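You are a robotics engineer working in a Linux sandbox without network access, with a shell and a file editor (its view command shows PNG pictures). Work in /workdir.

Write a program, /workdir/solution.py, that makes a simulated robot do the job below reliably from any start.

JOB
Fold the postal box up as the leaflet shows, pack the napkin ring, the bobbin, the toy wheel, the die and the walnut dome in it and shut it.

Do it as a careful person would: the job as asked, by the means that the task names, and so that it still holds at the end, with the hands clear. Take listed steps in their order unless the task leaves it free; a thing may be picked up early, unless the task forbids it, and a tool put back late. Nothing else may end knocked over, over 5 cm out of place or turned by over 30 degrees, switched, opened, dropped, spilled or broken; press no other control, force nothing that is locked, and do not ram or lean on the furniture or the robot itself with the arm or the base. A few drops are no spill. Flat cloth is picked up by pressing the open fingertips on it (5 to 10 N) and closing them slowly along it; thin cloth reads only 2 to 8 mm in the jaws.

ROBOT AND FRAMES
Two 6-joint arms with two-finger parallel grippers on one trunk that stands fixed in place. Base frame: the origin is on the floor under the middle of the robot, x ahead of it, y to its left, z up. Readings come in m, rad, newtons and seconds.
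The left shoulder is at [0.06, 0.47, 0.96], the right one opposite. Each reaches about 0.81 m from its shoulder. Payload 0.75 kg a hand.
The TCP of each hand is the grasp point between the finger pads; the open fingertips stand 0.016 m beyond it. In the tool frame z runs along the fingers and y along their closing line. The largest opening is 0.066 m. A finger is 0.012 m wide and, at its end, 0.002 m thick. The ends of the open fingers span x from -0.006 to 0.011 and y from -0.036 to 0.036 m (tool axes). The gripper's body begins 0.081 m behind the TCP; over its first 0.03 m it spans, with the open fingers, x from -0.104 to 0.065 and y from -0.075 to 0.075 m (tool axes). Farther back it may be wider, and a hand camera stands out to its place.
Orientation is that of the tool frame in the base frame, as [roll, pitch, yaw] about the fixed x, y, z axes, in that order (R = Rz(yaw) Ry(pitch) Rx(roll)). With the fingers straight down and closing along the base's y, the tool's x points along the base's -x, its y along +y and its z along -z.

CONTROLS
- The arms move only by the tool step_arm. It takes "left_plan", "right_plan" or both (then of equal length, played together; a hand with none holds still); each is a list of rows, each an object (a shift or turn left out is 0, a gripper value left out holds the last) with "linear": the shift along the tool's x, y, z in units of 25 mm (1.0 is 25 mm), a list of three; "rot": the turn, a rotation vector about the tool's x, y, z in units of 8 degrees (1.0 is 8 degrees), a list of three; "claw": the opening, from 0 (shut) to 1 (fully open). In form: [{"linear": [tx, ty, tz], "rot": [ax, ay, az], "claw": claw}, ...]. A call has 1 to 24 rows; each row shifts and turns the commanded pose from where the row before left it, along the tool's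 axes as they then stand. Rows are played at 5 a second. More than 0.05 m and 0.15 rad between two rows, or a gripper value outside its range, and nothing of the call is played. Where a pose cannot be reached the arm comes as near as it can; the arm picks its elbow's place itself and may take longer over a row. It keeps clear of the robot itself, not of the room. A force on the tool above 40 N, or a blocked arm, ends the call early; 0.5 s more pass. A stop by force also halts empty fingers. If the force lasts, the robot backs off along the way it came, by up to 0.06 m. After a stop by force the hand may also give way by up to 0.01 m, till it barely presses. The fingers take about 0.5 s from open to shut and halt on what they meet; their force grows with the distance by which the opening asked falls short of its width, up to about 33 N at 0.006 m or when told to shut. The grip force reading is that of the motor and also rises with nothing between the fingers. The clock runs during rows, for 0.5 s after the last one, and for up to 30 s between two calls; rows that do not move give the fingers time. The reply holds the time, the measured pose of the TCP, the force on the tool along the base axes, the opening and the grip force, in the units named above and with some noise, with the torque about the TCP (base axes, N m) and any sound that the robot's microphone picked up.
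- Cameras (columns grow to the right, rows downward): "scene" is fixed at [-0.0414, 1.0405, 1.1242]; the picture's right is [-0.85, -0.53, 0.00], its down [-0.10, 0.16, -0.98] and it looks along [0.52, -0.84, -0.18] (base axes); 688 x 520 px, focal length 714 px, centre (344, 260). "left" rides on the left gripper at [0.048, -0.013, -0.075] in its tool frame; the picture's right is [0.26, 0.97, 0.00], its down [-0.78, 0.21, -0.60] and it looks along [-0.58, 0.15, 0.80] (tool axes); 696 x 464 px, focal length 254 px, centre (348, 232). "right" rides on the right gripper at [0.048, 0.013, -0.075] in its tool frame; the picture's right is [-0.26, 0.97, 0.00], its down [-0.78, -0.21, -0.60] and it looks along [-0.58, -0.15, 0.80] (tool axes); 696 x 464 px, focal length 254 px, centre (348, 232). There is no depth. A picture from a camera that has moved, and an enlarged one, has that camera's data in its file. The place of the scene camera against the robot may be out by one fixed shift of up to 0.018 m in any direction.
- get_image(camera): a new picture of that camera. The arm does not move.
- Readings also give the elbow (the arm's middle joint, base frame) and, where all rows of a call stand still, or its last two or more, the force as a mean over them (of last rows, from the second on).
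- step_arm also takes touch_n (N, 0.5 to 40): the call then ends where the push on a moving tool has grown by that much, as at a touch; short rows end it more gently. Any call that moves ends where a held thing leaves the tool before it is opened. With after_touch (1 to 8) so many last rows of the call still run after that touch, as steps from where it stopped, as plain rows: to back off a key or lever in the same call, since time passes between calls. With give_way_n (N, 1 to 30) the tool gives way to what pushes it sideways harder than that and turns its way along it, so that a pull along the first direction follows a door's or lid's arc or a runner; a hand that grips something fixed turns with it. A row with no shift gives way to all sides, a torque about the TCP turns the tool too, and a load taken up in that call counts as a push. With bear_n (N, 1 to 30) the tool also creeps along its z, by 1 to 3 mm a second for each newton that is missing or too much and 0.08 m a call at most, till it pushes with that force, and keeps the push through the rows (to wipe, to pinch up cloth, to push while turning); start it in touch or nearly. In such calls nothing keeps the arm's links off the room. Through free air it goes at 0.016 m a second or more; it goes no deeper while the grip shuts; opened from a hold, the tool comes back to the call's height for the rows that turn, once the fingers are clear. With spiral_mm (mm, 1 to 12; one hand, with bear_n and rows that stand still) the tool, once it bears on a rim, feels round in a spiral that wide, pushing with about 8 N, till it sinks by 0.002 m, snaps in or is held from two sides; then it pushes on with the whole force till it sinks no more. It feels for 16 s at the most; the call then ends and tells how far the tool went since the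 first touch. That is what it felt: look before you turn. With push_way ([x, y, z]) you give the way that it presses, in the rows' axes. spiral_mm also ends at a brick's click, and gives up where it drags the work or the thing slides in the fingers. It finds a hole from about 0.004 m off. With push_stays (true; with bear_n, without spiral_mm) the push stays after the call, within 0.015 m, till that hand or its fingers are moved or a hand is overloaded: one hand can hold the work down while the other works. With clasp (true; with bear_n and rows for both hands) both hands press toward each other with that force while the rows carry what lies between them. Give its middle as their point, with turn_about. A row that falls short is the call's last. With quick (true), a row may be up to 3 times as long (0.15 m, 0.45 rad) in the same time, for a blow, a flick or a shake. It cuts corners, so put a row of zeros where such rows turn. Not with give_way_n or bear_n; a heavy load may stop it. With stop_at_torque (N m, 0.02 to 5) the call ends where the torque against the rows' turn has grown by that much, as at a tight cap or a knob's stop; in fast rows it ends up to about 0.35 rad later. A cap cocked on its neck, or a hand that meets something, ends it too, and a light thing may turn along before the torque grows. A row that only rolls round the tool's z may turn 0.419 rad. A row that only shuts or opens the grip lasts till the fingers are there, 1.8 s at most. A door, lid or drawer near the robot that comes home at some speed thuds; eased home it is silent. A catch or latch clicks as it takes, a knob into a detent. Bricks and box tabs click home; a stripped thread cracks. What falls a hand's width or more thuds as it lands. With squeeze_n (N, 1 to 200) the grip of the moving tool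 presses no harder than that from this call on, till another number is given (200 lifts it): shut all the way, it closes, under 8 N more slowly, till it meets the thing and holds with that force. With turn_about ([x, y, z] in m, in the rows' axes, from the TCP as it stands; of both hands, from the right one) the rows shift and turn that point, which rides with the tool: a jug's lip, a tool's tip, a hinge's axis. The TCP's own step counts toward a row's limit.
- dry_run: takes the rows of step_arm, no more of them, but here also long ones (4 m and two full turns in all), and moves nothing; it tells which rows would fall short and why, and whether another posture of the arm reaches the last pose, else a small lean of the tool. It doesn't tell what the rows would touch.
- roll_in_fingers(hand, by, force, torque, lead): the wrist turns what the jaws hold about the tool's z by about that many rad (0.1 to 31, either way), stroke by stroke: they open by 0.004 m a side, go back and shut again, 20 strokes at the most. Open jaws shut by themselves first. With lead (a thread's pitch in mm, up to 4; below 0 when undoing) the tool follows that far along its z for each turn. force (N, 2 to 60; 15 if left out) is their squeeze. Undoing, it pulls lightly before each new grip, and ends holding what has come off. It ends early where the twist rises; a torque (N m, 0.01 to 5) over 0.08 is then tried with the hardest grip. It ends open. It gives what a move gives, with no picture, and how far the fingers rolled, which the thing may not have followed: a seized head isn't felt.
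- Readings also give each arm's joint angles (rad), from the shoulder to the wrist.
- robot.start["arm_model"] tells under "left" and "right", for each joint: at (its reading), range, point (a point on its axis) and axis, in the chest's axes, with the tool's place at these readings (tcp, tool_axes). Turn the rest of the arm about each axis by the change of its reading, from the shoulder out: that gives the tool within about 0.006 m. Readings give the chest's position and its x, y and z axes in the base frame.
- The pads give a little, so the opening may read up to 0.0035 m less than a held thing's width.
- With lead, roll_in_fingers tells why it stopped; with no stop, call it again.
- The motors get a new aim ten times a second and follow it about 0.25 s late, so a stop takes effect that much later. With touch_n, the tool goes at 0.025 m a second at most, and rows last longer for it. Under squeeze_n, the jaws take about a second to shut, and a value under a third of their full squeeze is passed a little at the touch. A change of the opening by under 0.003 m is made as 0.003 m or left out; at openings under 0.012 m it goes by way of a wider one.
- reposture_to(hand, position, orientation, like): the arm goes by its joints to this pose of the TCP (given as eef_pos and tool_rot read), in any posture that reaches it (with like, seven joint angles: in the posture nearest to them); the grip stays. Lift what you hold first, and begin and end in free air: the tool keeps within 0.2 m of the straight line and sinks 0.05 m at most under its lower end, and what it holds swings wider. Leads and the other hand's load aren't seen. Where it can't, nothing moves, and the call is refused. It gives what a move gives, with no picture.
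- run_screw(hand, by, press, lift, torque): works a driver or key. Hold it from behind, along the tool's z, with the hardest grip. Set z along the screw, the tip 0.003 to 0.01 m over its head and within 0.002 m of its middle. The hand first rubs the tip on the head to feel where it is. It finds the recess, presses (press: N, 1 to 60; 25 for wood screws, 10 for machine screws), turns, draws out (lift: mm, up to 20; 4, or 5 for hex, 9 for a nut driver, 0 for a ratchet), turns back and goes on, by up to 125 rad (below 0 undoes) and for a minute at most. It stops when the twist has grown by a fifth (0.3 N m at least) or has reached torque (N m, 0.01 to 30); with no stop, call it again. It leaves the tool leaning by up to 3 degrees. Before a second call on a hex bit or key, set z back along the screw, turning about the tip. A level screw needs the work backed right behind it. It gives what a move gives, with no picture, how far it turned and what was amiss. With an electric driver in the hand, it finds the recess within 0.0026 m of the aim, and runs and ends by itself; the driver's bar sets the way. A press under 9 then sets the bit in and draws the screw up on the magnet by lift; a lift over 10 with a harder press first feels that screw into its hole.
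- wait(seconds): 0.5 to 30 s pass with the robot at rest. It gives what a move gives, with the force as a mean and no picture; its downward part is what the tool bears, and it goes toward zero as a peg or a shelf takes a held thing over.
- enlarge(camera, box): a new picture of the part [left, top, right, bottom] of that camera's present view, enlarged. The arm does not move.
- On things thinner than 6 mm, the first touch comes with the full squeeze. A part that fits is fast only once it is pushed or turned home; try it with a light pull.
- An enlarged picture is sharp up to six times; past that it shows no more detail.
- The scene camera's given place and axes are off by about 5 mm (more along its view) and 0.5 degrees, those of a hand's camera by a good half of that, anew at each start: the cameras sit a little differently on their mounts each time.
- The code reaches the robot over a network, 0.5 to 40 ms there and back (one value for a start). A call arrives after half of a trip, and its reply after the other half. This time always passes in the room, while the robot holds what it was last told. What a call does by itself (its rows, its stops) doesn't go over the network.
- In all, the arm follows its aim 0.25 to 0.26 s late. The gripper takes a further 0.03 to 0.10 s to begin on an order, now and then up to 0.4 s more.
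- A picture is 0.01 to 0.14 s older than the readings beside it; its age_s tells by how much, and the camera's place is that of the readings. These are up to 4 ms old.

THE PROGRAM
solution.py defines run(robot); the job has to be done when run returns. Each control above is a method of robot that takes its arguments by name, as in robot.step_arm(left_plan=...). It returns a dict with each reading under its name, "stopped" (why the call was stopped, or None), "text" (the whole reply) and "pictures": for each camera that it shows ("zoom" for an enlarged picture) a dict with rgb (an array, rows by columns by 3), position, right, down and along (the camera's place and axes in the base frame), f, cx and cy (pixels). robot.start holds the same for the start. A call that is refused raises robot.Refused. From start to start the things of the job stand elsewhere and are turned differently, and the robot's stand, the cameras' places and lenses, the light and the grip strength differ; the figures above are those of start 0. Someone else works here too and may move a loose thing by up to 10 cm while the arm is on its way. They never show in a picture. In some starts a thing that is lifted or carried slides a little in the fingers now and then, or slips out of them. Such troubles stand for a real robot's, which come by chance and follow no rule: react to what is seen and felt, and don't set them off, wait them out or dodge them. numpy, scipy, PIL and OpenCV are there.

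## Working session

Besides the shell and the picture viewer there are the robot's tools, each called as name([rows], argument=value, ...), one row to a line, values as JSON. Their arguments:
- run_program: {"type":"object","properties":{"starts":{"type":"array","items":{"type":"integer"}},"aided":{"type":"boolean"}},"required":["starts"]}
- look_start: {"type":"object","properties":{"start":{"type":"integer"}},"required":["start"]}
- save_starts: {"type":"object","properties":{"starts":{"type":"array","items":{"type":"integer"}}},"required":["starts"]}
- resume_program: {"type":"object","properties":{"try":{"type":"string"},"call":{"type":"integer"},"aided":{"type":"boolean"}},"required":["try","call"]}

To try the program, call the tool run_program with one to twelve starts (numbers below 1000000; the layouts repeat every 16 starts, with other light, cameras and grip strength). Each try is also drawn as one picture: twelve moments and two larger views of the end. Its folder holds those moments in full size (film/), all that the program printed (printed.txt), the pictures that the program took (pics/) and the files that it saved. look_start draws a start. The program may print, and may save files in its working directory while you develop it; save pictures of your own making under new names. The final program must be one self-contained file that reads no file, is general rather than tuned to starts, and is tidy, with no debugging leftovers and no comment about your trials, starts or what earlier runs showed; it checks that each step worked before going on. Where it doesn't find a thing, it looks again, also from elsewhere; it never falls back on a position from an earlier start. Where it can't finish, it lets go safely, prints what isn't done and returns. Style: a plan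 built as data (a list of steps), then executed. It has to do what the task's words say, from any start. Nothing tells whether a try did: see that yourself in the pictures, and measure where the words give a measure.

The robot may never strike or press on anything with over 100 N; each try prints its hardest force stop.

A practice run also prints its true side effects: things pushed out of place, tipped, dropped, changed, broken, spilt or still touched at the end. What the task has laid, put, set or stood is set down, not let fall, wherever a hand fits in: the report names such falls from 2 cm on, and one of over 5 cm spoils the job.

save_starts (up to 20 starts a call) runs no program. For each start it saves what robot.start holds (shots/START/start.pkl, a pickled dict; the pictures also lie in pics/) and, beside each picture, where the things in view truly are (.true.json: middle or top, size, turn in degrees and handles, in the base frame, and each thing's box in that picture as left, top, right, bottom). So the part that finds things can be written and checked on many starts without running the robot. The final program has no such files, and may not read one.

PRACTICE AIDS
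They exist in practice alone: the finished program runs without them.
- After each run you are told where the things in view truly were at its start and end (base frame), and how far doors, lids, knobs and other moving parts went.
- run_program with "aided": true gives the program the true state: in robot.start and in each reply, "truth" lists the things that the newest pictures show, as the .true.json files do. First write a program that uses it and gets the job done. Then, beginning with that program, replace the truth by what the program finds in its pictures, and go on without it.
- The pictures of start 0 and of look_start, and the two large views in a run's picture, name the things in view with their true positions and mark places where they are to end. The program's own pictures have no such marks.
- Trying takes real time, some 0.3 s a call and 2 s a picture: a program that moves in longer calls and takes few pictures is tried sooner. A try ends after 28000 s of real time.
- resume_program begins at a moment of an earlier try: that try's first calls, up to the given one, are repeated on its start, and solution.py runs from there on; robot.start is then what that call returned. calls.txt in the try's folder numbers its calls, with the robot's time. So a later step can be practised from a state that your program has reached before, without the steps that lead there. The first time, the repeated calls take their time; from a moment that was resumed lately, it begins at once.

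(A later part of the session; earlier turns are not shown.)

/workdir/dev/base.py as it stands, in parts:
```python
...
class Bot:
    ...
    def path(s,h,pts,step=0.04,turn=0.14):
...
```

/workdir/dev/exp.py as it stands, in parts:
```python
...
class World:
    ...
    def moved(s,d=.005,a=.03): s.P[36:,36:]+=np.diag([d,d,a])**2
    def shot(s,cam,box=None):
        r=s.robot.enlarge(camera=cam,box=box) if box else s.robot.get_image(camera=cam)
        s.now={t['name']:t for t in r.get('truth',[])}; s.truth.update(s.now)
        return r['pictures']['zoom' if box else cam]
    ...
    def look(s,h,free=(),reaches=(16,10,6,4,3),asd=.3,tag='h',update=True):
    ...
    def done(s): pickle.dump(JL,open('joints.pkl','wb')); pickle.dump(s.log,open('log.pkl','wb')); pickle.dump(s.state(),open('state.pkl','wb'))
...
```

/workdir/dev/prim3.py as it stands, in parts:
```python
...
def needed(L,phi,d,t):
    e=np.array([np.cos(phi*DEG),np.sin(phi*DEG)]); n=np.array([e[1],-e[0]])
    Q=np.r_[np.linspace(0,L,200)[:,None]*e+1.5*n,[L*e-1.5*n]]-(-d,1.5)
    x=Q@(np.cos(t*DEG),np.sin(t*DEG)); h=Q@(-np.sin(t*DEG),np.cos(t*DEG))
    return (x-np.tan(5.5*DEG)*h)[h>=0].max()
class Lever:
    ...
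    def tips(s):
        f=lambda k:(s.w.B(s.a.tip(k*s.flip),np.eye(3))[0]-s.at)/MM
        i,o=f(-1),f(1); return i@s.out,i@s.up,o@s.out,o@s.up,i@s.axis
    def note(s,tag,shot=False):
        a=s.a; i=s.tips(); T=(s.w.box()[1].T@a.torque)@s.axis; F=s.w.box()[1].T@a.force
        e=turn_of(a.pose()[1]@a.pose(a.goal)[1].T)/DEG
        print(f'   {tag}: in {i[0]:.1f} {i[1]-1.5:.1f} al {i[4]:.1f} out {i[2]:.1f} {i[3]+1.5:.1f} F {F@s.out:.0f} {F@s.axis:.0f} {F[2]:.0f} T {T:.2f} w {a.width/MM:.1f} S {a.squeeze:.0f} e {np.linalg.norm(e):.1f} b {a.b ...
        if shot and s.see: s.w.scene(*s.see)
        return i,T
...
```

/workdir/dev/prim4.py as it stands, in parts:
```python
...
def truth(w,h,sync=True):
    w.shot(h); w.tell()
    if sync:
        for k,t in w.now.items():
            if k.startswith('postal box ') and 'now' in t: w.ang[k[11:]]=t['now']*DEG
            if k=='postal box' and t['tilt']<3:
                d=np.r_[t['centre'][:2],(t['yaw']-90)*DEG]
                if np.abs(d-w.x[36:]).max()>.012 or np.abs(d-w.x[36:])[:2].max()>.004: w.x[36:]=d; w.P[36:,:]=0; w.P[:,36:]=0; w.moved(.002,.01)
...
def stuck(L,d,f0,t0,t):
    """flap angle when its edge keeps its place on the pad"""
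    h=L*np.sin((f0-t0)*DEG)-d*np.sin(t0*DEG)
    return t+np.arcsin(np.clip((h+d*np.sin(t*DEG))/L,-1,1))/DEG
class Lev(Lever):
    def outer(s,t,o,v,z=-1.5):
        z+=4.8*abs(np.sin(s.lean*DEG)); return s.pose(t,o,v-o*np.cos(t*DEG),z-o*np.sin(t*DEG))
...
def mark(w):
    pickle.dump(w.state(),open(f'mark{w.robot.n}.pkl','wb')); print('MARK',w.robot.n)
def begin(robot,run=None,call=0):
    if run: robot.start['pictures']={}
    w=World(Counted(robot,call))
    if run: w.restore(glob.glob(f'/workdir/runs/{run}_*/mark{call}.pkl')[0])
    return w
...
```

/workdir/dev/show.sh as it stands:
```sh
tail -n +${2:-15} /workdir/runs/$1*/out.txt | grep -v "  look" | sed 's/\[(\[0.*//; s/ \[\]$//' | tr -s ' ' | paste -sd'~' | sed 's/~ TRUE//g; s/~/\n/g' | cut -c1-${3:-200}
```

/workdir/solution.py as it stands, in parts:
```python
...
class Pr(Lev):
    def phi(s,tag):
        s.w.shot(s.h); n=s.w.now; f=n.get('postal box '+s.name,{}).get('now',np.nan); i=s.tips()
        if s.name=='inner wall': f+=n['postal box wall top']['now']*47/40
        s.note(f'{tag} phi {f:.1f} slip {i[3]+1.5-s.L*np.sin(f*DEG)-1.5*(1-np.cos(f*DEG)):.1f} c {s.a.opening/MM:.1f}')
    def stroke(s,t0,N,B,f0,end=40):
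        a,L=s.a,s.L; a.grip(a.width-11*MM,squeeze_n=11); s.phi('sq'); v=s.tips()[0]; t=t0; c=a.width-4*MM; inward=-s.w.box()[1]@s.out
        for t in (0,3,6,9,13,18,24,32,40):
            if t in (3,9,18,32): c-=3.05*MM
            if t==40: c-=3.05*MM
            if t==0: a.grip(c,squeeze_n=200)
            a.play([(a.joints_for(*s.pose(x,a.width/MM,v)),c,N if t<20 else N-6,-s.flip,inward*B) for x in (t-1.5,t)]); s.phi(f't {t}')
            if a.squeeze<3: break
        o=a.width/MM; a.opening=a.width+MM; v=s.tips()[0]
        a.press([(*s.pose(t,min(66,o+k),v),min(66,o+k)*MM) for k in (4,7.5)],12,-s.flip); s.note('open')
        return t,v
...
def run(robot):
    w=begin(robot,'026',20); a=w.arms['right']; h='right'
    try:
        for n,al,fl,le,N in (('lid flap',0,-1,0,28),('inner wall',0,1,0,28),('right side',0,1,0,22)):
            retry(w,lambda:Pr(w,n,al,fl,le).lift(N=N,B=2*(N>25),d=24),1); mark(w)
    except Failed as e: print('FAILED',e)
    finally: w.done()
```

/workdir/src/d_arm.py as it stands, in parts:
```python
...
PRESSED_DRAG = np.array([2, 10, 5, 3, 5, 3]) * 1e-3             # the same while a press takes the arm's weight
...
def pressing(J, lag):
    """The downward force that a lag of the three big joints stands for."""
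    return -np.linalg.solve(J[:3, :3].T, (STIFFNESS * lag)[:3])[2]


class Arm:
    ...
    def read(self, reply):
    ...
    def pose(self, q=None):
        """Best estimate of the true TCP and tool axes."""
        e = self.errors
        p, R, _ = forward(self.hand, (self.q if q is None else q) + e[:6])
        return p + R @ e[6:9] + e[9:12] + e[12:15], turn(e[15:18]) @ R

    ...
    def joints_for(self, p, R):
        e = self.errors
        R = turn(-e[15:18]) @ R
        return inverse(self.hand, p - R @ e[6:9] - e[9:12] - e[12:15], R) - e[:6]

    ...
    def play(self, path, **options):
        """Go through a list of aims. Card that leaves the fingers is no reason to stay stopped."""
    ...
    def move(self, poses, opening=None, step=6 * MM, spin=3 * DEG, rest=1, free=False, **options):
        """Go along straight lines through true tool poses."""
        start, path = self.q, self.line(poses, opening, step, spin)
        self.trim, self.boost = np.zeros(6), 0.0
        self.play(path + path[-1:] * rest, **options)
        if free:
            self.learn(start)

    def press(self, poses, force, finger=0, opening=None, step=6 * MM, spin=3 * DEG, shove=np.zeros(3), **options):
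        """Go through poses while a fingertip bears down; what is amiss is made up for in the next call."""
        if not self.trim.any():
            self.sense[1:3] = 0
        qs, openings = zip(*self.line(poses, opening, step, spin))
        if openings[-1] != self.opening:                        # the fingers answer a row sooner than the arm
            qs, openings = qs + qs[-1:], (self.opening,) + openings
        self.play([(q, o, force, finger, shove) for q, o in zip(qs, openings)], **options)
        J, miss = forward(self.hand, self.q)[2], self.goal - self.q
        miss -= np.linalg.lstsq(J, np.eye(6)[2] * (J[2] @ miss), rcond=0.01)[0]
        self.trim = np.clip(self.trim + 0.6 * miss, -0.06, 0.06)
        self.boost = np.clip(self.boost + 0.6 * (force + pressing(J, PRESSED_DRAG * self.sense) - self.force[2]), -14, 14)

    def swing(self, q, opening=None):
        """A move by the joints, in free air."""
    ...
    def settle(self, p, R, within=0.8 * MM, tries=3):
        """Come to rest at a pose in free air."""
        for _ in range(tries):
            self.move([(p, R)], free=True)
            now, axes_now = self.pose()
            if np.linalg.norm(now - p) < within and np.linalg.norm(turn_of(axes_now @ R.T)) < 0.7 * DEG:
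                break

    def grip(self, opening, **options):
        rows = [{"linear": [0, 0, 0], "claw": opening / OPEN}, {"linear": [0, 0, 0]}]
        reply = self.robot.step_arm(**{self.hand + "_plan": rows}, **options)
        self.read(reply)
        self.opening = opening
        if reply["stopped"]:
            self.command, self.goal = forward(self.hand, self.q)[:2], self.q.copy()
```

resume_program(try="026_start14", call=20, aided=true)

```text
start 14: the program ran to its end; ended at 113 s after 77 calls; force stops 0; side effects: none; picture: runs/043_start14/film.png
truly, at the start (base frame, m): postal box middle [0.531, -0.196, 0.741], turned -175.0 degrees; napkin ring middle [0.456, 0.033, 0.754], turned -90.0 degrees; postal box inside top [0.531, -0.197, 0.743], turned -175.0 degrees; bobbin middle [0.549, 0.169, 0.756], turned -86.0 degrees; toy wheel middle [0.604, 0.059, 0.75], turned -82.0 degrees; die middle [0.572, 0.23, 0.755], turned -72.0 degrees; walnut dome middle [0.642, 0.137, 0.754], turned -84.0 degrees; postal box right side middle [0.428, -0.205, 0.741], turned to 0.0 degrees (shut 90.0, open 0.0); postal box right front ear middle [0.418, -0.095, 0.741], turned to -0.0 degrees (shut 90.0, open 0.0); postal box right back ear middle [0.438, -0.312, 0.741], turned to 0.0 degrees (shut 90.0, open 0.0); postal box front wall middle [0.521, -0.088, 0.741], turned to -0.0 degrees (shut 90.0, open 0.0); postal box wall top middle [0.519, -0.063, 0.741], turned to 0.0 degrees (shut 90.0, open 0.0); postal box inner wall middle [0.517, -0.039, 0.741], turned to 0.0 degrees (shut 90.0, open 0.0); postal box back wall middle [0.54, -0.304, 0.741], turned to -0.0 degrees (shut 90.0, open 0.0); brass corner pin middle [0.347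, 0.433, 0.788], turned -90.0 degrees; brass corner pin middle [0.299, 0.433, 0.788], turned -90.0 degrees
truly, at the end (base frame, m): postal box middle [0.541, -0.338, 0.741], turned -172.0 degrees; napkin ring middle [0.456, 0.033, 0.754], turned -90.0 degrees; postal box inside top [0.542, -0.34, 0.743], turned -172.0 degrees; bobbin middle [0.549, 0.169, 0.756], turned -86.0 degrees; toy wheel middle [0.604, 0.059, 0.75], turned -82.0 degrees; die middle [0.572, 0.23, 0.755], turned -72.0 degrees; walnut dome middle [0.642, 0.137, 0.754], turned -84.0 degrees; postal box right side middle [0.439, -0.353, 0.744], turned to 5.3 degrees (shut 90.0, open 0.0); postal box right front ear middle [0.424, -0.244, 0.744], turned to 0.4 degrees (shut 90.0, open 0.0); postal box right back ear middle [0.455, -0.46, 0.744], turned to 0.4 degrees (shut 90.0, open 0.0); postal box front wall middle [0.526, -0.231, 0.742], turned to 0.7 degrees (shut 90.0, open 0.0); postal box back wall middle [0.557, -0.446, 0.742], turned to 0.1 degrees (shut 90.0, open 0.0); postal box wall top middle [0.522, -0.207, 0.742], turned to 1.9 degrees (shut 90.0, open 0.0); postal box inner wall middle [0.519, -0.182, 0.743], turned to -1.0 degrees (shut 90.0, open 0.0); postal box left side middle [0.643, -0.324, 0.742], turned to 0.3 degrees (shut 90.0, open 0.0); postal box right lid wing middle [0.479, -0.564, 0.742], turned to 0.4 degrees (shut 90.0, open 0.0)
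truly, parts that move: postal box right side turns from 90 (shut) to 0 (open) degrees: 0 at the start, 0 to 21.8 on the way, 5.3 at the end; postal box right front ear turns from 90 (shut) to 0 (open) degrees: -0 at the start, -0 to 0.5 on the way, 0.4 at the end; postal box right back ear turns from 90 (shut) to 0 (open) degrees: 0 at the start, 0 to 0.4 on the way, 0.4 at the end; postal box front wall turns from 90 (shut) to 0 (open) degrees: -0 at the start, -0.1 to 0.7 on the way, 0.7 at the end; postal box wall top turns from 90 (shut) to 0 (open) degrees: 0 at the start, -0.1 to 17.3 on the way, 1.9 at the end; postal box inner wall turns from 90 (shut) to 0 (open) degrees: 0 at the start, -1.1 to 14.5 on the way, -1 at the end; postal box back wall turns from 90 (shut) to 0 (open) degrees: -0 at the start, -0.2 to 0.4 on the way, 0.1 at the end; postal box left back ear turns from 90 (shut) to 0 (open) degrees: 0.3 at the start, 0.3 to 0.3 on the way, 0.3 at the end
```

```bash
cd /workdir; bash dev/show.sh 043 1 220
```

```text
LIFT lid flap {}  {} 
 touch: in -23.3 -0.2 al 0.7 out 38.0 -0.0 F -3 5 12 T 0.23 w 61.4 S 0 e 0.3 b 0 
 press: in -23.1 -1.0 al 0.5 out 38.3 -0.7 F -1 2 34 T 0.19 w 61.4 S 0 e 0.3 b -4 
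 sq phi 0.1 slip -0.5 c 50.4: in -20.7 -0.9 al 0.3 out 36.0 -0.4 F -3 6 29 T -0.23 w 56.8 S 9 e 0.3 b -4 
 t 0 phi 4.0 slip -0.2 c 52.8: in -20.5 -0.6 al 0.4 out 36.1 2.2 F 4 -1 24 T -0.87 w 56.6 S 11 e 0.3 b -4 
 t 3 phi 7.8 slip 0.3 c 49.8: in -17.9 -0.6 al 0.4 out 32.8 4.9 F 4 -3 23 T -0.74 w 50.8 S 3 e 0.3 b -4 
 t 6 phi 0.6 slip 7.3 c 49.8: in -17.6 -0.4 al 0.3 out 31.1 7.7 F 3 -2 24 T -0.61 w 49.0 S 0 e 0.1 b -4 
 open: in -18.4 -0.0 al 0.5 out 37.4 8.7 F -4 10 11 T -0.26 w 56.1 S 0 e 0.6 b 2  {} 
MARK 41
LIFT inner wall {}  {} 
 touch: in -22.2 -0.7 al -1.1 out 43.8 -1.1 F -2 -1 10 T 0.19 w 66.0 S 0 e 0.4 b 1 
 press: in -22.5 -0.9 al -0.8 out 43.5 -1.1 F -1 1 32 T -0.40 w 66.0 S 0 e 0.3 b -1 
 sq phi 1.2 slip -1.9 c 55.0: in -21.3 -1.1 al -0.5 out 40.2 -1.1 F -0 -1 34 T -1.11 w 61.6 S 9 e 0.2 b -1 
 t 0 phi 5.3 slip -1.8 c 57.6: in -21.5 -1.0 al -0.6 out 39.9 1.9 F 3 -0 24 T -0.86 w 61.4 S 12 e 0.4 b -1 
 t 3 phi 10.2 slip -1.6 c 54.5: in -18.3 -0.9 al -0.7 out 38.9 5.4 F 3 3 24 T -0.77 w 57.3 S 9 e 0.4 b -1 
 t 6 phi 14.1 slip -1.8 c 54.5: in -18.4 -1.1 al -0.8 out 38.3 8.0 F 4 2 22 T -0.71 w 57.0 S 8 e 0.2 b -1 
 t 9 phi 17.9 slip -1.6 c 51.5: in -16.0 -1.0 al -0.8 out 37.8 10.7 F 6 4 21 T -0.59 w 54.5 S 9 e 0.3 b -1 
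 t 13 phi 23.1 slip -1.6 c 51.5: in -16.2 -1.0 al -1.1 out 36.5 14.2 F 6 3 21 T -0.57 w 54.1 S 8 e 0.1 b -1 
 t 18 phi 27.5 slip -0.8 c 48.5: in -14.2 -0.9 al -1.3 out 33.4 17.8 F 8 4 21 T -0.47 w 50.1 S 7 e 0.3 b -1 
 t 24 phi 34.8 slip -0.8 c 48.5: in -14.2 -0.8 al -1.3 out 31.4 22.4 F 7 1 16 T -0.33 w 49.9 S 5 e 0.2 b -1 
 t 32 phi 0.9 slip 25.0 c 45.4: in -13.6 -0.2 al -1.3 out 23.7 25.6 F 7 0 16 T -0.12 w 43.7 S 0 e 0.8 b -1 
 open: in -13.4 -0.5 al -0.2 out 29.3 29.2 F -3 -5 13 T -0.25 w 50.4 S 0 e 0.4 b 1  {'inner wall': -1, 'wall top': 2} 
MARK 71
LIFT right side {'wall top': 2, 'inner wall': -1}  {'wall top': 2, 'inner wall': -1} 
 touch: in -17.0 0.0 al -0.4 out 46.6 0.3 F 5 0 12 T -0.04 w 63.7 S 0 e 0.3 b 0 
 press: in -17.1 0.0 al -0.5 out 46.5 0.3 F 3 1 18 T -0.07 w 63.7 S 0 e 0.2 b 3 
 sq phi 0.3 slip -0.1 c 52.7: in -15.3 -0.3 al -0.7 out 42.8 0.1 F 3 0 20 T -0.55 w 58.2 S 10 e 0.2 b 3 
 t 0 phi 3.9 slip -0.1 c 54.2: in -14.9 -0.2 al -0.9 out 43.1 2.9 F 3 -1 22 T -0.88 w 58.0 S 12 e 0.1 b 3 
 t 3 phi 9.0 slip -0.6 c 51.1: in -12.1 -0.0 al -0.8 out 41.2 6.1 F 5 -1 23 T -0.87 w 53.4 S 9 e 0.4 b 3 
 t 6 phi 12.7 slip -0.7 c 51.1: in -12.3 -0.1 al -0.7 out 40.4 8.8 F 10 -1 26 T -0.91 w 53.1 S 8 e 0.4 b 3 
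 t 9 phi 16.5 slip -0.8 c 48.1: in -12.5 -0.1 al -0.8 out 39.6 11.5 F 10 -2 25 T -0.88 w 52.9 S 15 e 0.4 b 3 
 t 13 phi 21.8 slip -0.8 c 48.1: in -12.6 0.1 al -0.6 out 38.3 15.3 F 11 -1 27 T -0.79 w 52.4 S 14 e 0.5 b 3 
 t 18 phi 5.3 slip 12.7 c 45.1: in -8.0 0.3 al -0.5 out 32.6 16.7 F 10 -1 24 T -0.43 w 42.8 S 0 e 0.4 b 3 
 open: in -8.9 0.0 al -0.5 out 37.8 18.1 F -0 -0 17 T -0.13 w 49.0 S 0 e 0.3 b -6  {'right side': 5, 'front wall': 1, 'wall top': 2, 'inner wall': -1} 
MARK 97
```

```bash
cd /workdir; python - <<'E'
s=open('solution.py').read()
i=s.index("        a,L=s.a,s.L; a.grip(a.width-11"); j=s.index("        o=a.width/MM; a.opening=a.width+MM")
s=s[:i]+'''        a,L=s.a,s.L; a.grip(a.width-22*MM,squeeze_n=13); s.phi('sq'); v=s.tips()[0]; t=t0; c=a.opening; inward=-s.w.box()[1]@s.out
        for ts in ((-2,-1,.5,2,4,6),(8,10.5,13),(16,19,22),(25,28,31),(34,37,40)):
            t=ts[-1]
            a.press([s.pose(x,a.width/MM,v) for x in ts],N if t<25 else N-5,-s.flip,shove=inward*B,spin=4*DEG); s.phi(f't {t}')
            if a.squeeze<3: break
'''+s[j:]
s=s.replace("('right side',0,1,0,22))","('right side',0,1,0,22),('right lid wing',0,1,0,22))").replace("B=2*(N>25),d=24","B=2*(N>25),d=20")
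open('solution.py','w').write(s)
E
```

```text
(no output)
```

resume_program(try="026_start14", call=20, aided=true)

```text
start 14: the program ran to its end; ended at 124 s after 73 calls; force stops 0; side effects: none; picture: runs/044_start14/film.png
truly, at the start (base frame, m): postal box middle [0.531, -0.196, 0.741], turned -175.0 degrees; napkin ring middle [0.456, 0.033, 0.754], turned -90.0 degrees; postal box inside top [0.531, -0.197, 0.743], turned -175.0 degrees; bobbin middle [0.549, 0.169, 0.756], turned -86.0 degrees; toy wheel middle [0.604, 0.059, 0.75], turned -82.0 degrees; die middle [0.572, 0.23, 0.755], turned -72.0 degrees; walnut dome middle [0.642, 0.137, 0.754], turned -84.0 degrees; postal box right side middle [0.428, -0.205, 0.741], turned to 0.0 degrees (shut 90.0, open 0.0); postal box right front ear middle [0.418, -0.095, 0.741], turned to -0.0 degrees (shut 90.0, open 0.0); postal box right back ear middle [0.438, -0.312, 0.741], turned to 0.0 degrees (shut 90.0, open 0.0); postal box front wall middle [0.521, -0.088, 0.741], turned to -0.0 degrees (shut 90.0, open 0.0); postal box wall top middle [0.519, -0.063, 0.741], turned to 0.0 degrees (shut 90.0, open 0.0); postal box inner wall middle [0.517, -0.039, 0.741], turned to 0.0 degrees (shut 90.0, open 0.0); postal box back wall middle [0.54, -0.304, 0.741], turned to -0.0 degrees (shut 90.0, open 0.0); brass corner pin middle [0.347, 0.433, 0.788], turned -90.0 degrees; brass corner pin middle [0.299, 0.433, 0.788], turned -90.0 degrees
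truly, at the end (base frame, m): postal box middle [0.521, -0.348, 0.742], turned -172.0 degrees; napkin ring middle [0.456, 0.033, 0.754], turned -90.0 degrees; postal box inside top [0.522, -0.35, 0.743], turned -172.0 degrees; bobbin middle [0.549, 0.169, 0.756], turned -86.0 degrees; toy wheel middle [0.604, 0.059, 0.75], turned -82.0 degrees; die middle [0.572, 0.23, 0.755], turned -72.0 degrees; walnut dome middle [0.642, 0.137, 0.754], turned -84.0 degrees; postal box right lid wing middle [0.46, -0.573, 0.742], turned to 0.6 degrees (shut 90.0, open 0.0); postal box lid middle [0.552, -0.557, 0.741], turned to 0.1 degrees (shut 90.0, open 0.0); postal box right back ear middle [0.435, -0.469, 0.742], turned to 0.4 degrees (shut 90.0, open 0.0); postal box lid flap middle [0.566, -0.654, 0.745], turned to 12.6 degrees (shut 90.0, open 0.0); postal box back wall middle [0.537, -0.455, 0.742], turned to -0.1 degrees (shut 90.0, open 0.0); postal box left lid wing middle [0.645, -0.546, 0.742], turned to 0.4 degrees (shut 90.0, open 0.0); postal box right side middle [0.419, -0.363, 0.742], turned to 0.2 degrees (shut 90.0, open 0.0); postal box left back ear middle [0.639, -0.44, 0.742], turned to 0.3 degrees (shut 90.0, open 0.0); postal box left side middle [0.623, -0.333, 0.742], turned to 0.3 degrees (shut 90.0, open 0.0)
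truly, parts that move: postal box right side turns from 90 (shut) to 0 (open) degrees: 0 at the start, 0 to 10.6 on the way, 0.2 at the end; postal box right front ear turns from 90 (shut) to 0 (open) degrees: -0 at the start, -0 to 0.4 on the way, 0.3 at the end; postal box right back ear turns from 90 (shut) to 0 (open) degrees: 0 at the start, 0 to 0.4 on the way, 0.4 at the end; postal box front wall turns from 90 (shut) to 0 (open) degrees: -0 at the start, -0.2 to 0.3 on the way, 0.1 at the end; postal box wall top turns from 90 (shut) to 0 (open) degrees: 0 at the start, -0.1 to 16.4 on the way, 2.5 at the end; postal box inner wall turns from 90 (shut) to 0 (open) degrees: 0 at the start, -1.3 to 13 on the way, -1.3 at the end; postal box back wall turns from 90 (shut) to 0 (open) degrees: -0 at the start, -0.2 to 0.2 on the way, -0.1 at the end; postal box left back ear turns from 90 (shut) to 0 (open) degrees: 0.3 at the start, 0.3 to 0.3 on the way, 0.3 at the end
```

```bash
cd /workdir; bash dev/show.sh 044 1 180
```

```text
LIFT lid flap {}  {} 
 touch: in -20.1 -0.3 al 0.7 out 36.8 -0.2 F -5 7 14 T 0.26 w 57.0 S 0 e 0.3 b -1 
 press: in -20.0 -0.7 al 0.7 out 36.9 -0.4 F -5 6 26 T 0.16 w 57.0 S 0 e 0.3 b 0 
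 sq phi 0.1 slip -0.3 c 35.0: in -16.4 -0.7 al 0.5 out 36.2 -0.2 F -5 9 26 T -0.26 w 52.7 S 12 e 0.4 b 0 
 t 6 phi 12.6 slip -0.4 c 35.0: in -16.3 -0.8 al 0.7 out 35.7 7.0 F 4 -2 26 T -0.94 w 52.2 S 10 e 0.7 b -4 
 t 13 phi 24.4 slip 0.2 c 35.0: in -16.1 -0.1 al 0.3 out 33.7 14.4 F 2 2 25 T -0.72 w 51.1 S 11 e 0.2 b -8 
 t 22 phi 12.6 slip 8.4 c 35.0: in -12.5 0.4 al -0.3 out 19.7 15.9 F 2 1 18 T -0.23 w 34.5 S 0 e 0.9 b -7 
 open: in -12.3 0.7 al -3.1 out 26.5 19.5 F -2 6 3 T -0.06 w 41.9 S 0 e 0.4 b 1  {'lid flap': 13} 
MARK 40
LIFT inner wall {}  {} 
 touch: in -20.5 -0.7 al -1.6 out 42.7 -0.9 F -3 -5 11 T 0.21 w 63.3 S 0 e 0.4 b 0 
 press: in -20.6 -0.8 al -1.4 out 42.6 -1.0 F -6 -8 25 T 0.01 w 63.3 S 0 e 0.4 b 2 
 sq phi 0.7 slip -1.3 c 41.3: in -18.9 -0.8 al -0.7 out 40.8 -0.8 F -4 -7 28 T -0.47 w 59.8 S 12 e 0.4 b 2 
 t 6 phi 13.9 slip -1.8 c 41.3: in -18.6 -1.2 al -0.9 out 40.2 7.8 F 3 -1 30 T -0.97 w 59.1 S 12 e 0.4 b -5 
 t 13 phi 23.6 slip -1.5 c 41.3: in -18.9 -1.0 al -0.8 out 38.1 14.6 F 1 -5 25 T -0.81 w 58.4 S 12 e 0.5 b -8 
 t 22 phi 30.5 slip 0.5 c 41.3: in -11.2 -0.2 al -0.3 out 34.5 21.0 F 5 0 11 T -0.48 w 49.2 S 5 e 1.2 b -3 
 t 31 phi 1.6 slip 21.3 c 41.3: in -12.8 -1.0 al 0.7 out 21.7 22.4 F 7 1 18 T -0.14 w 40.0 S 0 e 0.4 b 3 
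 open: in -12.8 -1.1 al 0.5 out 26.4 25.9 F -0 -8 17 T -0.20 w 46.0 S 0 e 0.9 b 3  {'inner wall': -1, 'wall top': 2} 
MARK 61
LIFT right side {'wall top': 2, 'inner wall': -1}  {'wall top': 2, 'inner wall': -1} 
 touch: in -17.3 -0.3 al -0.5 out 47.0 -0.1 F 0 -0 9 T 0.09 w 64.4 S 1 e 0.3 b 2 
 press: in -17.4 -0.3 al -0.6 out 47.0 -0.1 F -3 -1 19 T 0.12 w 64.4 S 0 e 0.3 b 4 
 sq phi 0.2 slip -0.3 c 42.4: in -15.3 -0.4 al -0.5 out 44.2 -0.1 F 1 -1 21 T -0.54 w 59.6 S 12 e 0.3 b 4 
 t 6 phi 10.6 slip 0.9 c 42.4: in -15.3 -0.1 al -0.5 out 43.5 8.8 F 2 -2 22 T -0.99 w 59.1 S 12 e 0.3 b 10 
 t 13 phi 0.2 slip 12.7 c 42.4: in -10.0 0.1 al -0.2 out 32.6 12.8 F -7 -1 30 T -1.10 w 43.7 S 1 e 0.3 b 11 
 open: in -9.5 -0.2 al -0.2 out 39.7 14.3 F -4 -0 22 T -0.37 w 50.6 S 0 e 0.3 b -0  {'wall top': 2, 'inner wall': -1} 
MARK 78
LIFT right lid wing {'lid flap': 13}  {'lid flap': 13} 
 touch: in -19.3 -0.0 al 0.4 out 39.3 -0.1 F 0 2 12 T 0.26 w 58.7 S 0 e 0.1 b -0 
 press: in -19.0 -0.1 al 0.4 out 39.3 -0.0 F 0 -1 18 T 0.34 w 58.4 S 0 e 0.1 b 2 
 sq phi 0.6 slip -0.2 c 36.4: in -16.2 -0.4 al 0.5 out 36.6 0.2 F 3 1 18 T -0.63 w 52.9 S 12 e 0.3 b 2 
 t 6 phi 0.5 slip 6.3 c 36.4: in -10.7 -0.2 al 0.8 out 26.1 6.6 F -5 -0 18 T -0.31 w 37.0 S 2 e 0.4 b 11 
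 open: in -11.0 -0.4 al 0.7 out 32.9 7.4 F -3 -1 21 T -0.35 w 44.2 S 0 e 0.3 b -0  {'lid flap': 13} 
MARK 93
```

```bash
cd /workdir; python - <<'E'
s=open('src/d_arm.py').read()
s=s.replace("0.6 * (force + pressing(J, PRESSED_DRAG * self.sense) - self.force[2]), -14, 14)","0.6 * (force - self.force[2]), -14, 20)")
open('src/d_arm.py','w').write(s)
E
cat > dev/prim5.py <<'E'
from prim4 import *
class Lev(Lev):
    def phi(s,tag):
        s.w.shot(s.h); n=s.w.now; f=n.get('postal box '+s.name,{}).get('now',np.nan)
        if s.name=='inner wall': f+=n['postal box wall top']['now']*47/40
        s.note(f'{tag} phi {f:.1f}')
    def down(s,o,v,N,z=60):
        a,w=s.a,s.w; t=-np.arcsin(3/o)/DEG
        a.swing(a.joints_for(*s.outer(t,o,v,z)),o*MM); w.look(s.h,free=s.free,reaches=(24,16,10,6,4,3)); truth(w,s.h)
        a.move([s.outer(t,o,v,10)],free=True); a.settle(*s.outer(t,o,v,8),tries=1)
        a.move([s.outer(t,o,v)],step=3*MM,rest=0); a.press([s.outer(t,o,v)],14,0)
        for k in range(3):
            a.press([s.outer(t,o,v)],N,-s.flip*.4)
            if abs(a.force[2]-N)<3: break
        s.note('press'); return t
    def up(s,t,z=60):
        a=s.a; o=a.width/MM; a.opening=a.width+MM; v=s.tips()[0]; o2=min(66,o+8)
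        a.press([(*s.pose(t,o2,v),o2*MM)],12,-s.flip)
        a.move([s.pose(t,o2,v,10),(*s.pose(0,66,v,z),.066)],step=10*MM,spin=5*DEG); truth(s.w,s.h)
    def pry(s,end,N=28,S=12,d=20,B=1):
        a,L=s.a,s.L; f0=s.w.ang.get(s.name,0)/DEG
        if s.name=='inner wall': f0+=s.w.ang.get('wall top',0)/DEG
        v=L*np.cos(f0*DEG)+4+2*np.sin(f0*DEG); o=min(66,v+d); print('PRY',s.name,round(f0),end)
        t=t0=s.down(o,v,N); d=o-v-1
        gap=lambda t:needed(L,stuck(L,d,f0,t0,t),d,t)
        a.grip((gap(t0)-10)*MM,squeeze_n=S); i=s.note('sq')[0]; v=i[0]; inward=-s.w.box()[1]@s.out
        way=[t0]
        while way[-1]<end: way.append(min(end,way[-1]+min(1+.25*(way[-1]-t0),3)))
        for ts in np.array_split(way[1:],len(way)//3):
            off=a.width/MM-gap(t); c=min(a.opening,(gap(ts[-1])+off-7)*MM); c=a.opening if a.opening-c<1e-4 else min(c,a.opening-3.1*MM)
            a.play([(a.joints_for(*s.pose(x,gap(x)+off,v)),c,N,-s.flip,inward*B) for x in ts],squeeze_n=S if t<14 else S-1.5); a.adapt(N); t=ts[-1]
            s.note(f'{t:.0f} exp {gap(t)+off:.1f} {stuck(L,d,f0,t0,t):.0f}')
            if a.width/MM-gap(t)-off<-4.5 or a.squeeze<3: print('LOST'); break
        s.phi('end'); s.up(t)
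    def roll(s,end,N=26,S=15,T=30,hold=0):
        a,w,L=s.a,s.w,s.L; f0=w.ang[s.name]/DEG; v=L*np.cos(f0*DEG)+6; o=min(66,v+L+8); print('ROLL',s.name,round(f0),end)
        t0=s.down(o,v,N-6); d=-s.tips()[0]
        f1=min(max(f0+20,stuck(L,d,f0,t0,T)),T+70) if f0<55 else f0+30
        way=[(t,f) for t,f in zip(np.linspace(t0,T,9),np.linspace(f0,f1,9))]+[(T-(f>140)*(f-140)*.2,f) for f in np.linspace(f1,end,10)[1:]]
        def at(t,f,pre=3.5): o=needed(L,f,d,t); return (*s.pose(t,o-pre/3,-d),(o-pre)*MM)
        for k in range(0,18,3):
            a.press([at(*x) for x in way[k:k+3]],N,-s.flip,squeeze_n=S,spin=5*DEG); s.note(f'{way[k+2][0]:.0f} {way[k+2][1]:.0f} o {a.opening*1e3:.1f}')
        s.phi('end')
        if hold: w.robot.wait(seconds=hold)
        r=.585*(end-14); w.ang[s.name]=r*DEG
        a.press([at(T,f,0) for f in np.linspace(end,r+10,5)[1:]],N*.6,-s.flip); s.up(T)
    def ladder(s,end,n=8):
        for k in range(n):
            f=(s.w.ang.get(s.name,0)+(s.name=='inner wall')*s.w.ang.get('wall top',0))/DEG
            try:
                if f<3 and s.name!='inner wall': s.pry(15)
                elif f<38: s.pry(40,N=25,S=11)
                elif f<.585*(end-14)-3: s.roll(min(end,125) if f<55 else end)
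                else: return
            except Failed as e:
                print('FAILED',str(e)[:100]); a=s.a; p,R=a.pose(); a.move([(p+UP*.02,R)]); a.move([(p+UP*.06,R)],opening=.066); s.w.moved(); truth(s.w,s.h)
E
python - <<'E'
s=open('/workdir/src/d_arm.py').read()
s=s.replace('''for q, o in zip(qs, openings)], **options)
        J, miss''','''for q, o in zip(qs, openings)], **options)
        self.adapt(force)

    def adapt(self, force):
        J, miss''')
open('/workdir/src/d_arm.py','w').write(s)
E
cat > solution.py <<'E'
import sys; sys.path.insert(0,'/workdir/dev')
from prim5 import *
def run(robot):
    w=begin(robot,'026',20); a=w.arms['right']; h='right'
    try:
        Lev(w,'right side',0,1,0).ladder(141); mark(w)
    except Failed as e: print('FAILED',e)
    finally: w.done()
E
```

```text
(no output)
```

resume_program(try="026_start14", call=20, aided=true)

```text
start 14: the program crashed; ended at 51 s after 14 calls; force stops 0; side effects: post box is still touched; picture: runs/045_start14/film.png
truly, at the start (base frame, m): postal box middle [0.531, -0.196, 0.741], turned -175.0 degrees; napkin ring middle [0.456, 0.033, 0.754], turned -90.0 degrees; postal box inside top [0.531, -0.197, 0.743], turned -175.0 degrees; bobbin middle [0.549, 0.169, 0.756], turned -86.0 degrees; toy wheel middle [0.604, 0.059, 0.75], turned -82.0 degrees; die middle [0.572, 0.23, 0.755], turned -72.0 degrees; walnut dome middle [0.642, 0.137, 0.754], turned -84.0 degrees; postal box right side middle [0.428, -0.205, 0.741], turned to 0.0 degrees (shut 90.0, open 0.0); postal box right front ear middle [0.418, -0.095, 0.741], turned to -0.0 degrees (shut 90.0, open 0.0); postal box right back ear middle [0.438, -0.312, 0.741], turned to 0.0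 degrees (shut 90.0, open 0.0); postal box front wall middle [0.521, -0.088, 0.741], turned to -0.0 degrees (shut 90.0, open 0.0); postal box wall top middle [0.519, -0.063, 0.741], turned to 0.0 degrees (shut 90.0, open 0.0); postal box inner wall middle [0.517, -0.039, 0.741], turned to 0.0 degrees (shut 90.0, open 0.0); postal box back wall middle [0.54, -0.304, 0.741], turned to -0.0 degrees (shut 90.0, open 0.0); brass corner pin middle [0.347, 0.433, 0.788], turned -90.0 degrees; brass corner pin middle [0.299, 0.433, 0.788], turned -90.0 degrees
truly, at the end (base frame, m): postal box middle [0.531, -0.335, 0.741], turned -171.0 degrees; napkin ring middle [0.456, 0.033, 0.754], turned -90.0 degrees; postal box inside top [0.532, -0.337, 0.743], turned -171.0 degrees; bobbin middle [0.549, 0.169, 0.756], turned -86.0 degrees; toy wheel middle [0.604, 0.059, 0.75], turned -82.0 degrees; die middle [0.572, 0.23, 0.755], turned -72.0 degrees; walnut dome middle [0.642, 0.137, 0.754], turned -84.0 degrees; postal box right side middle [0.429, -0.351, 0.741], turned to 0.1 degrees (shut 90.0, open 0.0); postal box right front ear middle [0.413, -0.242, 0.742], turned to 0.3 degrees (shut 90.0, open 0.0); postal box right back ear middle [0.446, -0.458, 0.742], turned to 0.4 degrees (shut 90.0, open 0.0); postal box front wall middle [0.515, -0.228, 0.742], turned to 0.3 degrees (shut 90.0, open 0.0); postal box back wall middle [0.548, -0.442, 0.741], turned to 0.1 degrees (shut 90.0, open 0.0); postal box wall top middle [0.511, -0.204, 0.742], turned to -0.1 degrees (shut 90.0, open 0.0); postal box inner wall middle [0.507, -0.18, 0.742], turned to -0.0 degrees (shut 90.0, open 0.0); postal box left side middle [0.633, -0.32, 0.742], turned to 0.3 degrees (shut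 90.0, open 0.0); postal box right lid wing middle [0.472, -0.561, 0.742], turned to 0.0 degrees (shut 90.0, open 0.0)
truly, parts that move: postal box right side turns from 90 (shut) to 0 (open) degrees: 0 at the start, 0 to 5.3 on the way, 0.1 at the end; postal box right front ear turns from 90 (shut) to 0 (open) degrees: -0 at the start, -0 to 0.3 on the way, 0.3 at the end; postal box right back ear turns from 90 (shut) to 0 (open) degrees: 0 at the start, 0 to 0.4 on the way, 0.4 at the end; postal box front wall turns from 90 (shut) to 0 (open) degrees: -0 at the start, -0 to 0.3 on the way, 0.3 at the end; postal box wall top turns from 90 (shut) to 0 (open) degrees: 0 at the start, -0.1 to 0 on the way, -0.1 at the end; postal box inner wall turns from 90 (shut) to 0 (open) degrees: 0 at the start, 0 to 0 on the way, -0 at the end; postal box back wall turns from 90 (shut) to 0 (open) degrees: -0 at the start, -0 to 0.1 on the way, 0.1 at the end; postal box left back ear turns from 90 (shut) to 0 (open) degrees: 0.3 at the start, 0.3 to 0.3 on the way, 0.3 at the end
Traceback (most recent call last):
  File "solution.py", line 6, in run
    Lev(w,'right side',0,1,0).ladder(141); mark(w)
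    ~~~~~~~~~~~~~~~~~~~~~~~~~~~~~~~~^^^^^
  File "/workdir/dev/prim5.py", line 51, in ladder
    if f<3 and s.name!='inner wall': s.pry(15)
                                     ~~~~~^^^^
  File "/workdir/dev/prim5.py", line 34, in pry
    s.phi('end'); s.up(t)
                  ~~~~^^^
TypeError: 'numpy.ndarray' object is not callable
```

```bash
cd /workdir; bash dev/show.sh 045 1 150
```

```text
PRY right side 0 15 {}  {} 
 press: in -18.1 0.1 al 0.5 out 46.7 -0.1 F -4 2 26 T 0.74 w 64.9 S 0 e 0.4 b 5 
 sq: in -14.7 -0.4 al 0.5 out 43.9 -0.1 F 1 1 25 T -0.79 w 58.7 S 10 e 0.2 b 5 
 1 exp 58.6 6: in -14.5 -0.4 al 0.9 out 44.1 3.6 F 3 2 23 T -1.01 w 58.7 S 10 e 0.3 b 8 
 9 exp 58.1 16: in -13.3 -0.4 al 0.4 out 38.3 10.5 F -1 1 22 T -0.75 w 52.2 S 0 e 0.6 b 12 
LOST
 end phi 0.1: in -13.3 -0.4 al 0.4 out 38.3 10.5 F -1 1 22 T -0.75 w 52.2 S 0 e 0.6 b 12 
```

```bash
cd /workdir; sed -i 's/def up(s,t/def off(s,t/; s/s\.up(t)/s.off(t)/; s/s\.up(T)/s.off(T)/; s/def pry(s,end,N=28,S=12,d=20,B=1)/def pry(s,end,N=29,S=13,d=20,B=7)/; s/s.pry(40,N=25,S=11)/s.pry(40,N=25,S=11,B=3)/; s/inward\*B) for x in ts/inward*B*min(1,(x-t0)\/3)) for x in ts/' dev/prim5.py
```

```text
(no output)
```

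resume_program(try="026_start14", call=20, aided=true)

```text
start 14: the program ran to its end; ended at 189 s after 126 calls; force stops 0; side effects: none; picture: runs/046_start14/film.png
truly, at the start (base frame, m): postal box middle [0.531, -0.196, 0.741], turned -175.0 degrees; napkin ring middle [0.456, 0.033, 0.754], turned -90.0 degrees; postal box inside top [0.531, -0.197, 0.743], turned -175.0 degrees; bobbin middle [0.549, 0.169, 0.756], turned -86.0 degrees; toy wheel middle [0.604, 0.059, 0.75], turned -82.0 degrees; die middle [0.572, 0.23, 0.755], turned -72.0 degrees; walnut dome middle [0.642, 0.137, 0.754], turned -84.0 degrees; postal box right side middle [0.428, -0.205, 0.741], turned to 0.0 degrees (shut 90.0, open 0.0); postal box right front ear middle [0.418, -0.095, 0.741], turned to -0.0 degrees (shut 90.0, open 0.0); postal box right back ear middle [0.438, -0.312, 0.741], turned to 0.0 degrees (shut 90.0, open 0.0); postal box front wall middle [0.521, -0.088, 0.741], turned to -0.0 degrees (shut 90.0, open 0.0); postal box wall top middle [0.519, -0.063, 0.741], turned to 0.0 degrees (shut 90.0, open 0.0); postal box inner wall middle [0.517, -0.039, 0.741], turned to 0.0 degrees (shut 90.0, open 0.0); postal box back wall middle [0.54, -0.304, 0.741], turned to -0.0 degrees (shut 90.0, open 0.0); brass corner pin middle [0.347, 0.433, 0.788], turned -90.0 degrees; brass corner pin middle [0.299, 0.433, 0.788], turned -90.0 degrees
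truly, at the end (base frame, m): postal box middle [0.528, -0.337, 0.742], turned -172.0 degrees; napkin ring middle [0.456, 0.033, 0.754], turned -90.0 degrees; postal box inside top [0.529, -0.339, 0.743], turned -172.0 degrees; bobbin middle [0.549, 0.169, 0.756], turned -86.0 degrees; toy wheel middle [0.604, 0.059, 0.75], turned -82.0 degrees; die middle [0.572, 0.23, 0.755], turned -72.0 degrees; walnut dome middle [0.642, 0.137, 0.754], turned -84.0 degrees; postal box right side middle [0.429, -0.35, 0.753], turned to 31.3 degrees (shut 90.0, open 0.0); postal box right back ear middle [0.444, -0.457, 0.753], turned to 0.4 degrees (shut 90.0, open 0.0); postal box right front ear middle [0.415, -0.241, 0.753], turned to 0.2 degrees (shut 90.0, open 0.0); postal box front wall middle [0.514, -0.229, 0.742], turned to 0.2 degrees (shut 90.0, open 0.0); postal box back wall middle [0.543, -0.444, 0.742], turned to -0.1 degrees (shut 90.0, open 0.0); postal box wall top middle [0.511, -0.205, 0.742], turned to -0.1 degrees (shut 90.0, open 0.0); postal box inner wall middle [0.508, -0.181, 0.742], turned to -0.0 degrees (shut 90.0, open 0.0); postal box left side middle [0.631, -0.323, 0.742], turned to 0.5 degrees (shut 90.0, open 0.0); postal box right lid wing middle [0.464, -0.561, 0.742], turned to 0.0 degrees (shut 90.0, open 0.0)
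truly, parts that move: postal box right side turns from 90 (shut) to 0 (open) degrees: 0 at the start, 0 to 65 on the way, 31.3 at the end; postal box right front ear turns from 90 (shut) to 0 (open) degrees: -0 at the start, -0 to 0.3 on the way, 0.2 at the end; postal box right back ear turns from 90 (shut) to 0 (open) degrees: 0 at the start, 0 to 0.4 on the way, 0.4 at the end; postal box front wall turns from 90 (shut) to 0 (open) degrees: -0 at the start, -0 to 0.5 on the way, 0.2 at the end; postal box wall top turns from 90 (shut) to 0 (open) degrees: 0 at the start, -0.1 to 0 on the way, -0.1 at the end; postal box inner wall turns from 90 (shut) to 0 (open) degrees: 0 at the start, 0 to 0 on the way, -0 at the end; postal box back wall turns from 90 (shut) to 0 (open) degrees: -0 at the start, -0.1 to 0.2 on the way, -0.1 at the end; postal box left back ear turns from 90 (shut) to 0 (open) degrees: 0.3 at the start, 0.3 to 0.3 on the way, 0.3 at the end
```

```bash
cd /workdir; bash dev/show.sh 046 1 130
```

```text
PRY right side 0 15 {}  {} 
 press: in -17.3 -0.4 al -0.2 out 48.1 -0.2 F 1 -1 27 T -0.11 w 65.5 S 0 e 0.2 b 5 
 sq: in -15.3 -0.5 al -0.1 out 44.0 -0.1 F 3 -0 28 T -0.96 w 59.3 S 12 e 0.1 b 5 
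 1 exp 59.2 6: in -15.3 -0.6 al 0.1 out 43.8 3.3 F 15 -1 29 T -0.96 w 59.1 S 11 e 0.3 b 5 
 9 exp 58.5 16: in -17.1 -0.6 al 0.0 out 40.7 10.8 F 15 -0 28 T -0.87 w 58.4 S 10 e 0.3 b 6 
 15 exp 57.6 25: in -17.5 -0.4 al -0.1 out 38.4 17.0 F 17 -1 31 T -0.84 w 57.7 S 12 e 0.5 b 5 
 end phi 24.2: in -17.5 -0.4 al -0.1 out 38.4 17.0 F 17 -1 31 T -0.84 w 57.7 S 12 e 0.5 b 5  {'right side': 6} 
PRY right side 6 40 {'right side': 6}  {'right side': 6} 
 press: in -19.0 0.2 al 0.4 out 46.2 0.1 F -2 -0 22 T 0.53 w 65.3 S 0 e 0.3 b 3 
 sq: in -15.2 -0.2 al 0.1 out 44.4 0.1 F 0 1 28 T -0.06 w 59.6 S 9 e 0.0 b 3 
 1 exp 59.4 11: in -15.3 -0.1 al 0.3 out 44.0 4.0 F 4 1 24 T -0.87 w 59.3 S 9 e 0.2 b 4 
 9 exp 58.5 22: in -15.3 -0.2 al 0.3 out 42.5 11.5 F 8 1 26 T -0.90 w 58.4 S 9 e 0.0 b 3 
 18 exp 56.9 34: in -15.1 0.0 al 0.1 out 39.1 19.9 F 12 -0 28 T -0.79 w 56.8 S 8 e 0.4 b 1 
 27 exp 54.7 47: in -15.6 0.1 al -0.0 out 33.3 27.5 F 15 0 27 T -0.43 w 54.7 S 9 e 0.2 b 0 
 36 exp 52.1 60: in -16.5 0.1 al -0.1 out 26.2 33.2 F 16 0 29 T -0.09 w 52.2 S 9 e 0.5 b -2 
 40 exp 50.8 66: in -16.9 0.3 al 0.3 out 22.2 35.4 F 17 -0 27 T 0.08 w 50.6 S 9 e 0.6 b -3 
 end phi 65.0: in -16.9 0.3 al 0.3 out 22.2 35.4 F 17 -0 27 T 0.08 w 50.6 S 9 e 0.6 b -3  {'right side': 31} 
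PRY right side 31 40 {'right side': 31}  {'right side': 31} 
 press: in -18.7 -0.1 al -0.8 out 43.8 0.1 F 5 -4 23 T 0.20 w 62.6 S 0 e 0.2 b 5 
 sq: in -15.8 -0.6 al -0.3 out 32.4 -0.2 F 0 -2 21 T -0.19 w 48.3 S 9 e 0.4 b 5 
 1 exp 47.4 37: in -15.9 -0.5 al -0.3 out 25.9 3.1 F 6 -2 22 T -0.64 w 41.9 S 3 e 0.4 b 7 
LOST
 end phi 53.5: in -15.9 -0.5 al -0.3 out 25.9 3.1 F 6 -2 22 T -0.64 w 41.9 S 3 e 0.4 b 7  {'right side': 31} 
PRY right side 31 40 {'right side': 31}  {'right side': 31} 
 press: in -20.2 0.1 al 0.8 out 42.1 -0.1 F -4 2 26 T 0.86 w 62.3 S 0 e 0.2 b 4 
 sq: in -15.2 -0.2 al 0.0 out 33.7 0.1 F -2 1 23 T -0.47 w 49.0 S 9 e 0.4 b 4 
 1 exp 48.1 37: in -14.8 -0.2 al -0.1 out 27.5 3.4 F 1 2 20 T -0.59 w 42.3 S 8 e 0.3 b 7 
LOST
 end phi 54.4: in -14.8 -0.2 al -0.1 out 27.5 3.4 F 1 2 20 T -0.59 w 42.3 S 8 e 0.3 b 7  {'right side': 31} 
PRY right side 31 40 {'right side': 31}  {'right side': 31} 
 press: in -17.5 -0.6 al -0.4 out 43.4 -0.3 F 6 -1 24 T -0.28 w 61.0 S 0 e 0.3 b -1 
 sq: in -14.7 -0.4 al -0.2 out 30.7 0.1 F -1 0 18 T -0.59 w 45.5 S 7 e 0.4 b -1 
 1 exp 44.6 37: in -14.8 -0.5 al -0.5 out 24.3 2.7 F 5 -1 21 T -0.64 w 39.1 S 5 e 0.7 b 2 
LOST
 end phi 55.0: in -14.8 -0.5 al -0.5 out 24.3 2.7 F 5 -1 21 T -0.64 w 39.1 S 5 e 0.7 b 2  {'right side': 31} 
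PRY right side 31 40 {'right side': 31}  {'right side': 31} 
 press: in -19.2 -0.1 al 0.5 out 43.5 -0.0 F 3 0 23 T 0.38 w 62.8 S 0 e 0.2 b 1 
 sq: in -16.0 -0.4 al 0.2 out 33.1 -0.2 F -1 0 21 T -0.37 w 49.2 S 9 e 0.5 b 1 
 1 exp 48.3 37: in -16.0 -0.3 al 0.2 out 26.1 3.2 F 2 1 20 T -0.41 w 42.1 S 6 e 0.6 b 5 
LOST
 end phi 53.2: in -16.0 -0.3 al 0.2 out 26.1 3.2 F 2 1 20 T -0.41 w 42.1 S 6 e 0.6 b 5  {'right side': 31} 
PRY right side 31 40 {'right side': 31}  {'right side': 31} 
 press: in -20.6 0.1 al 0.3 out 41.9 -0.1 F -3 1 27 T 0.83 w 62.6 S 0 e 0.3 b -5 
 sq: in -15.1 -0.2 al 0.3 out 35.7 0.0 F -1 1 23 T -0.06 w 50.8 S 9 e 0.4 b -5 
 1 exp 49.9 37: in -14.9 -0.2 al 0.3 out 30.0 3.4 F -1 1 16 T -0.39 w 44.9 S 8 e 0.3 b -0 
LOST
 end phi 50.2: in -14.9 -0.2 al 0.3 out 30.0 3.4 F -1 1 16 T -0.39 w 44.9 S 8 e 0.3 b -0  {'right side': 30} 
PRY right side 30 40 {'right side': 30}  {'right side': 30} 
 press: in -20.3 -0.0 al -0.2 out 42.9 -0.2 F -2 -1 22 T 0.64 w 63.3 S 0 e 0.2 b 1 
 sq: in -14.1 -0.3 al 0.0 out 32.4 0.1 F -1 -0 19 T -0.56 w 46.5 S 8 e 0.5 b 1 
 1 exp 45.6 36: in -14.2 -0.4 al -0.0 out 26.1 3.1 F 4 -0 21 T -0.65 w 40.3 S 6 e 0.5 b 4 
LOST
 end phi 56.8: in -14.2 -0.4 al -0.0 out 26.1 3.1 F 4 -0 21 T -0.65 w 40.3 S 6 e 0.5 b 4  {'right side': 31} 
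MARK 146
```

```bash
cd /workdir; python - <<'E'
s=open('dev/prim5.py').read()
i=s.index("    def roll("); j=s.index("        def at(t,f,pre=3.5)")
s=s[:i]+'''    def roll(s,end,N=26,S=16,T=40,hold=0):
        a,w,L=s.a,s.w,s.L; f0=w.ang[s.name]/DEG; v=L*np.cos(f0*DEG)+5; o=min(66,v+L+8); print('ROLL',s.name,round(f0),end)
        t0=s.down(o,v,N-6); d=-s.tips()[0]
        T=min(T,np.arcsin(min(1,(L-15)/d))/DEG) if end>145 else T
        f1=min(end-15,T+65)
        way=[(t0+(T-t0)*k,f0+(f1-f0)*k**.8) for k in np.linspace(0,1,13)[1:]]+[(T-(f>140)*(f-140)*.2,f) for f in np.linspace(f1,end,7)[1:]]
'''+s[j:]
s=s.replace("s.note(f'{way[k+2][0]:.0f} {way[k+2][1]:.0f} o {a.opening*1e3:.1f}')\n        s.phi('end')","s.phi(f'{way[k+2][0]:.0f} {way[k+2][1]:.0f} o {a.opening*1e3:.1f}')")
s=s.replace("elif f<38: s.pry","elif f<24: s.pry").replace("def ladder(s,end,n=8)","def ladder(s,end,n=5)").replace("            except Failed as e:","                mark(s.w)\n            except Failed as e:")
open('dev/prim5.py','w').write(s)
E
sed -i "s/begin(robot,'026',20)/begin(robot,'046',146)/; s/ladder(141)/ladder(141,2)/" solution.py
```

```text
(no output)
```

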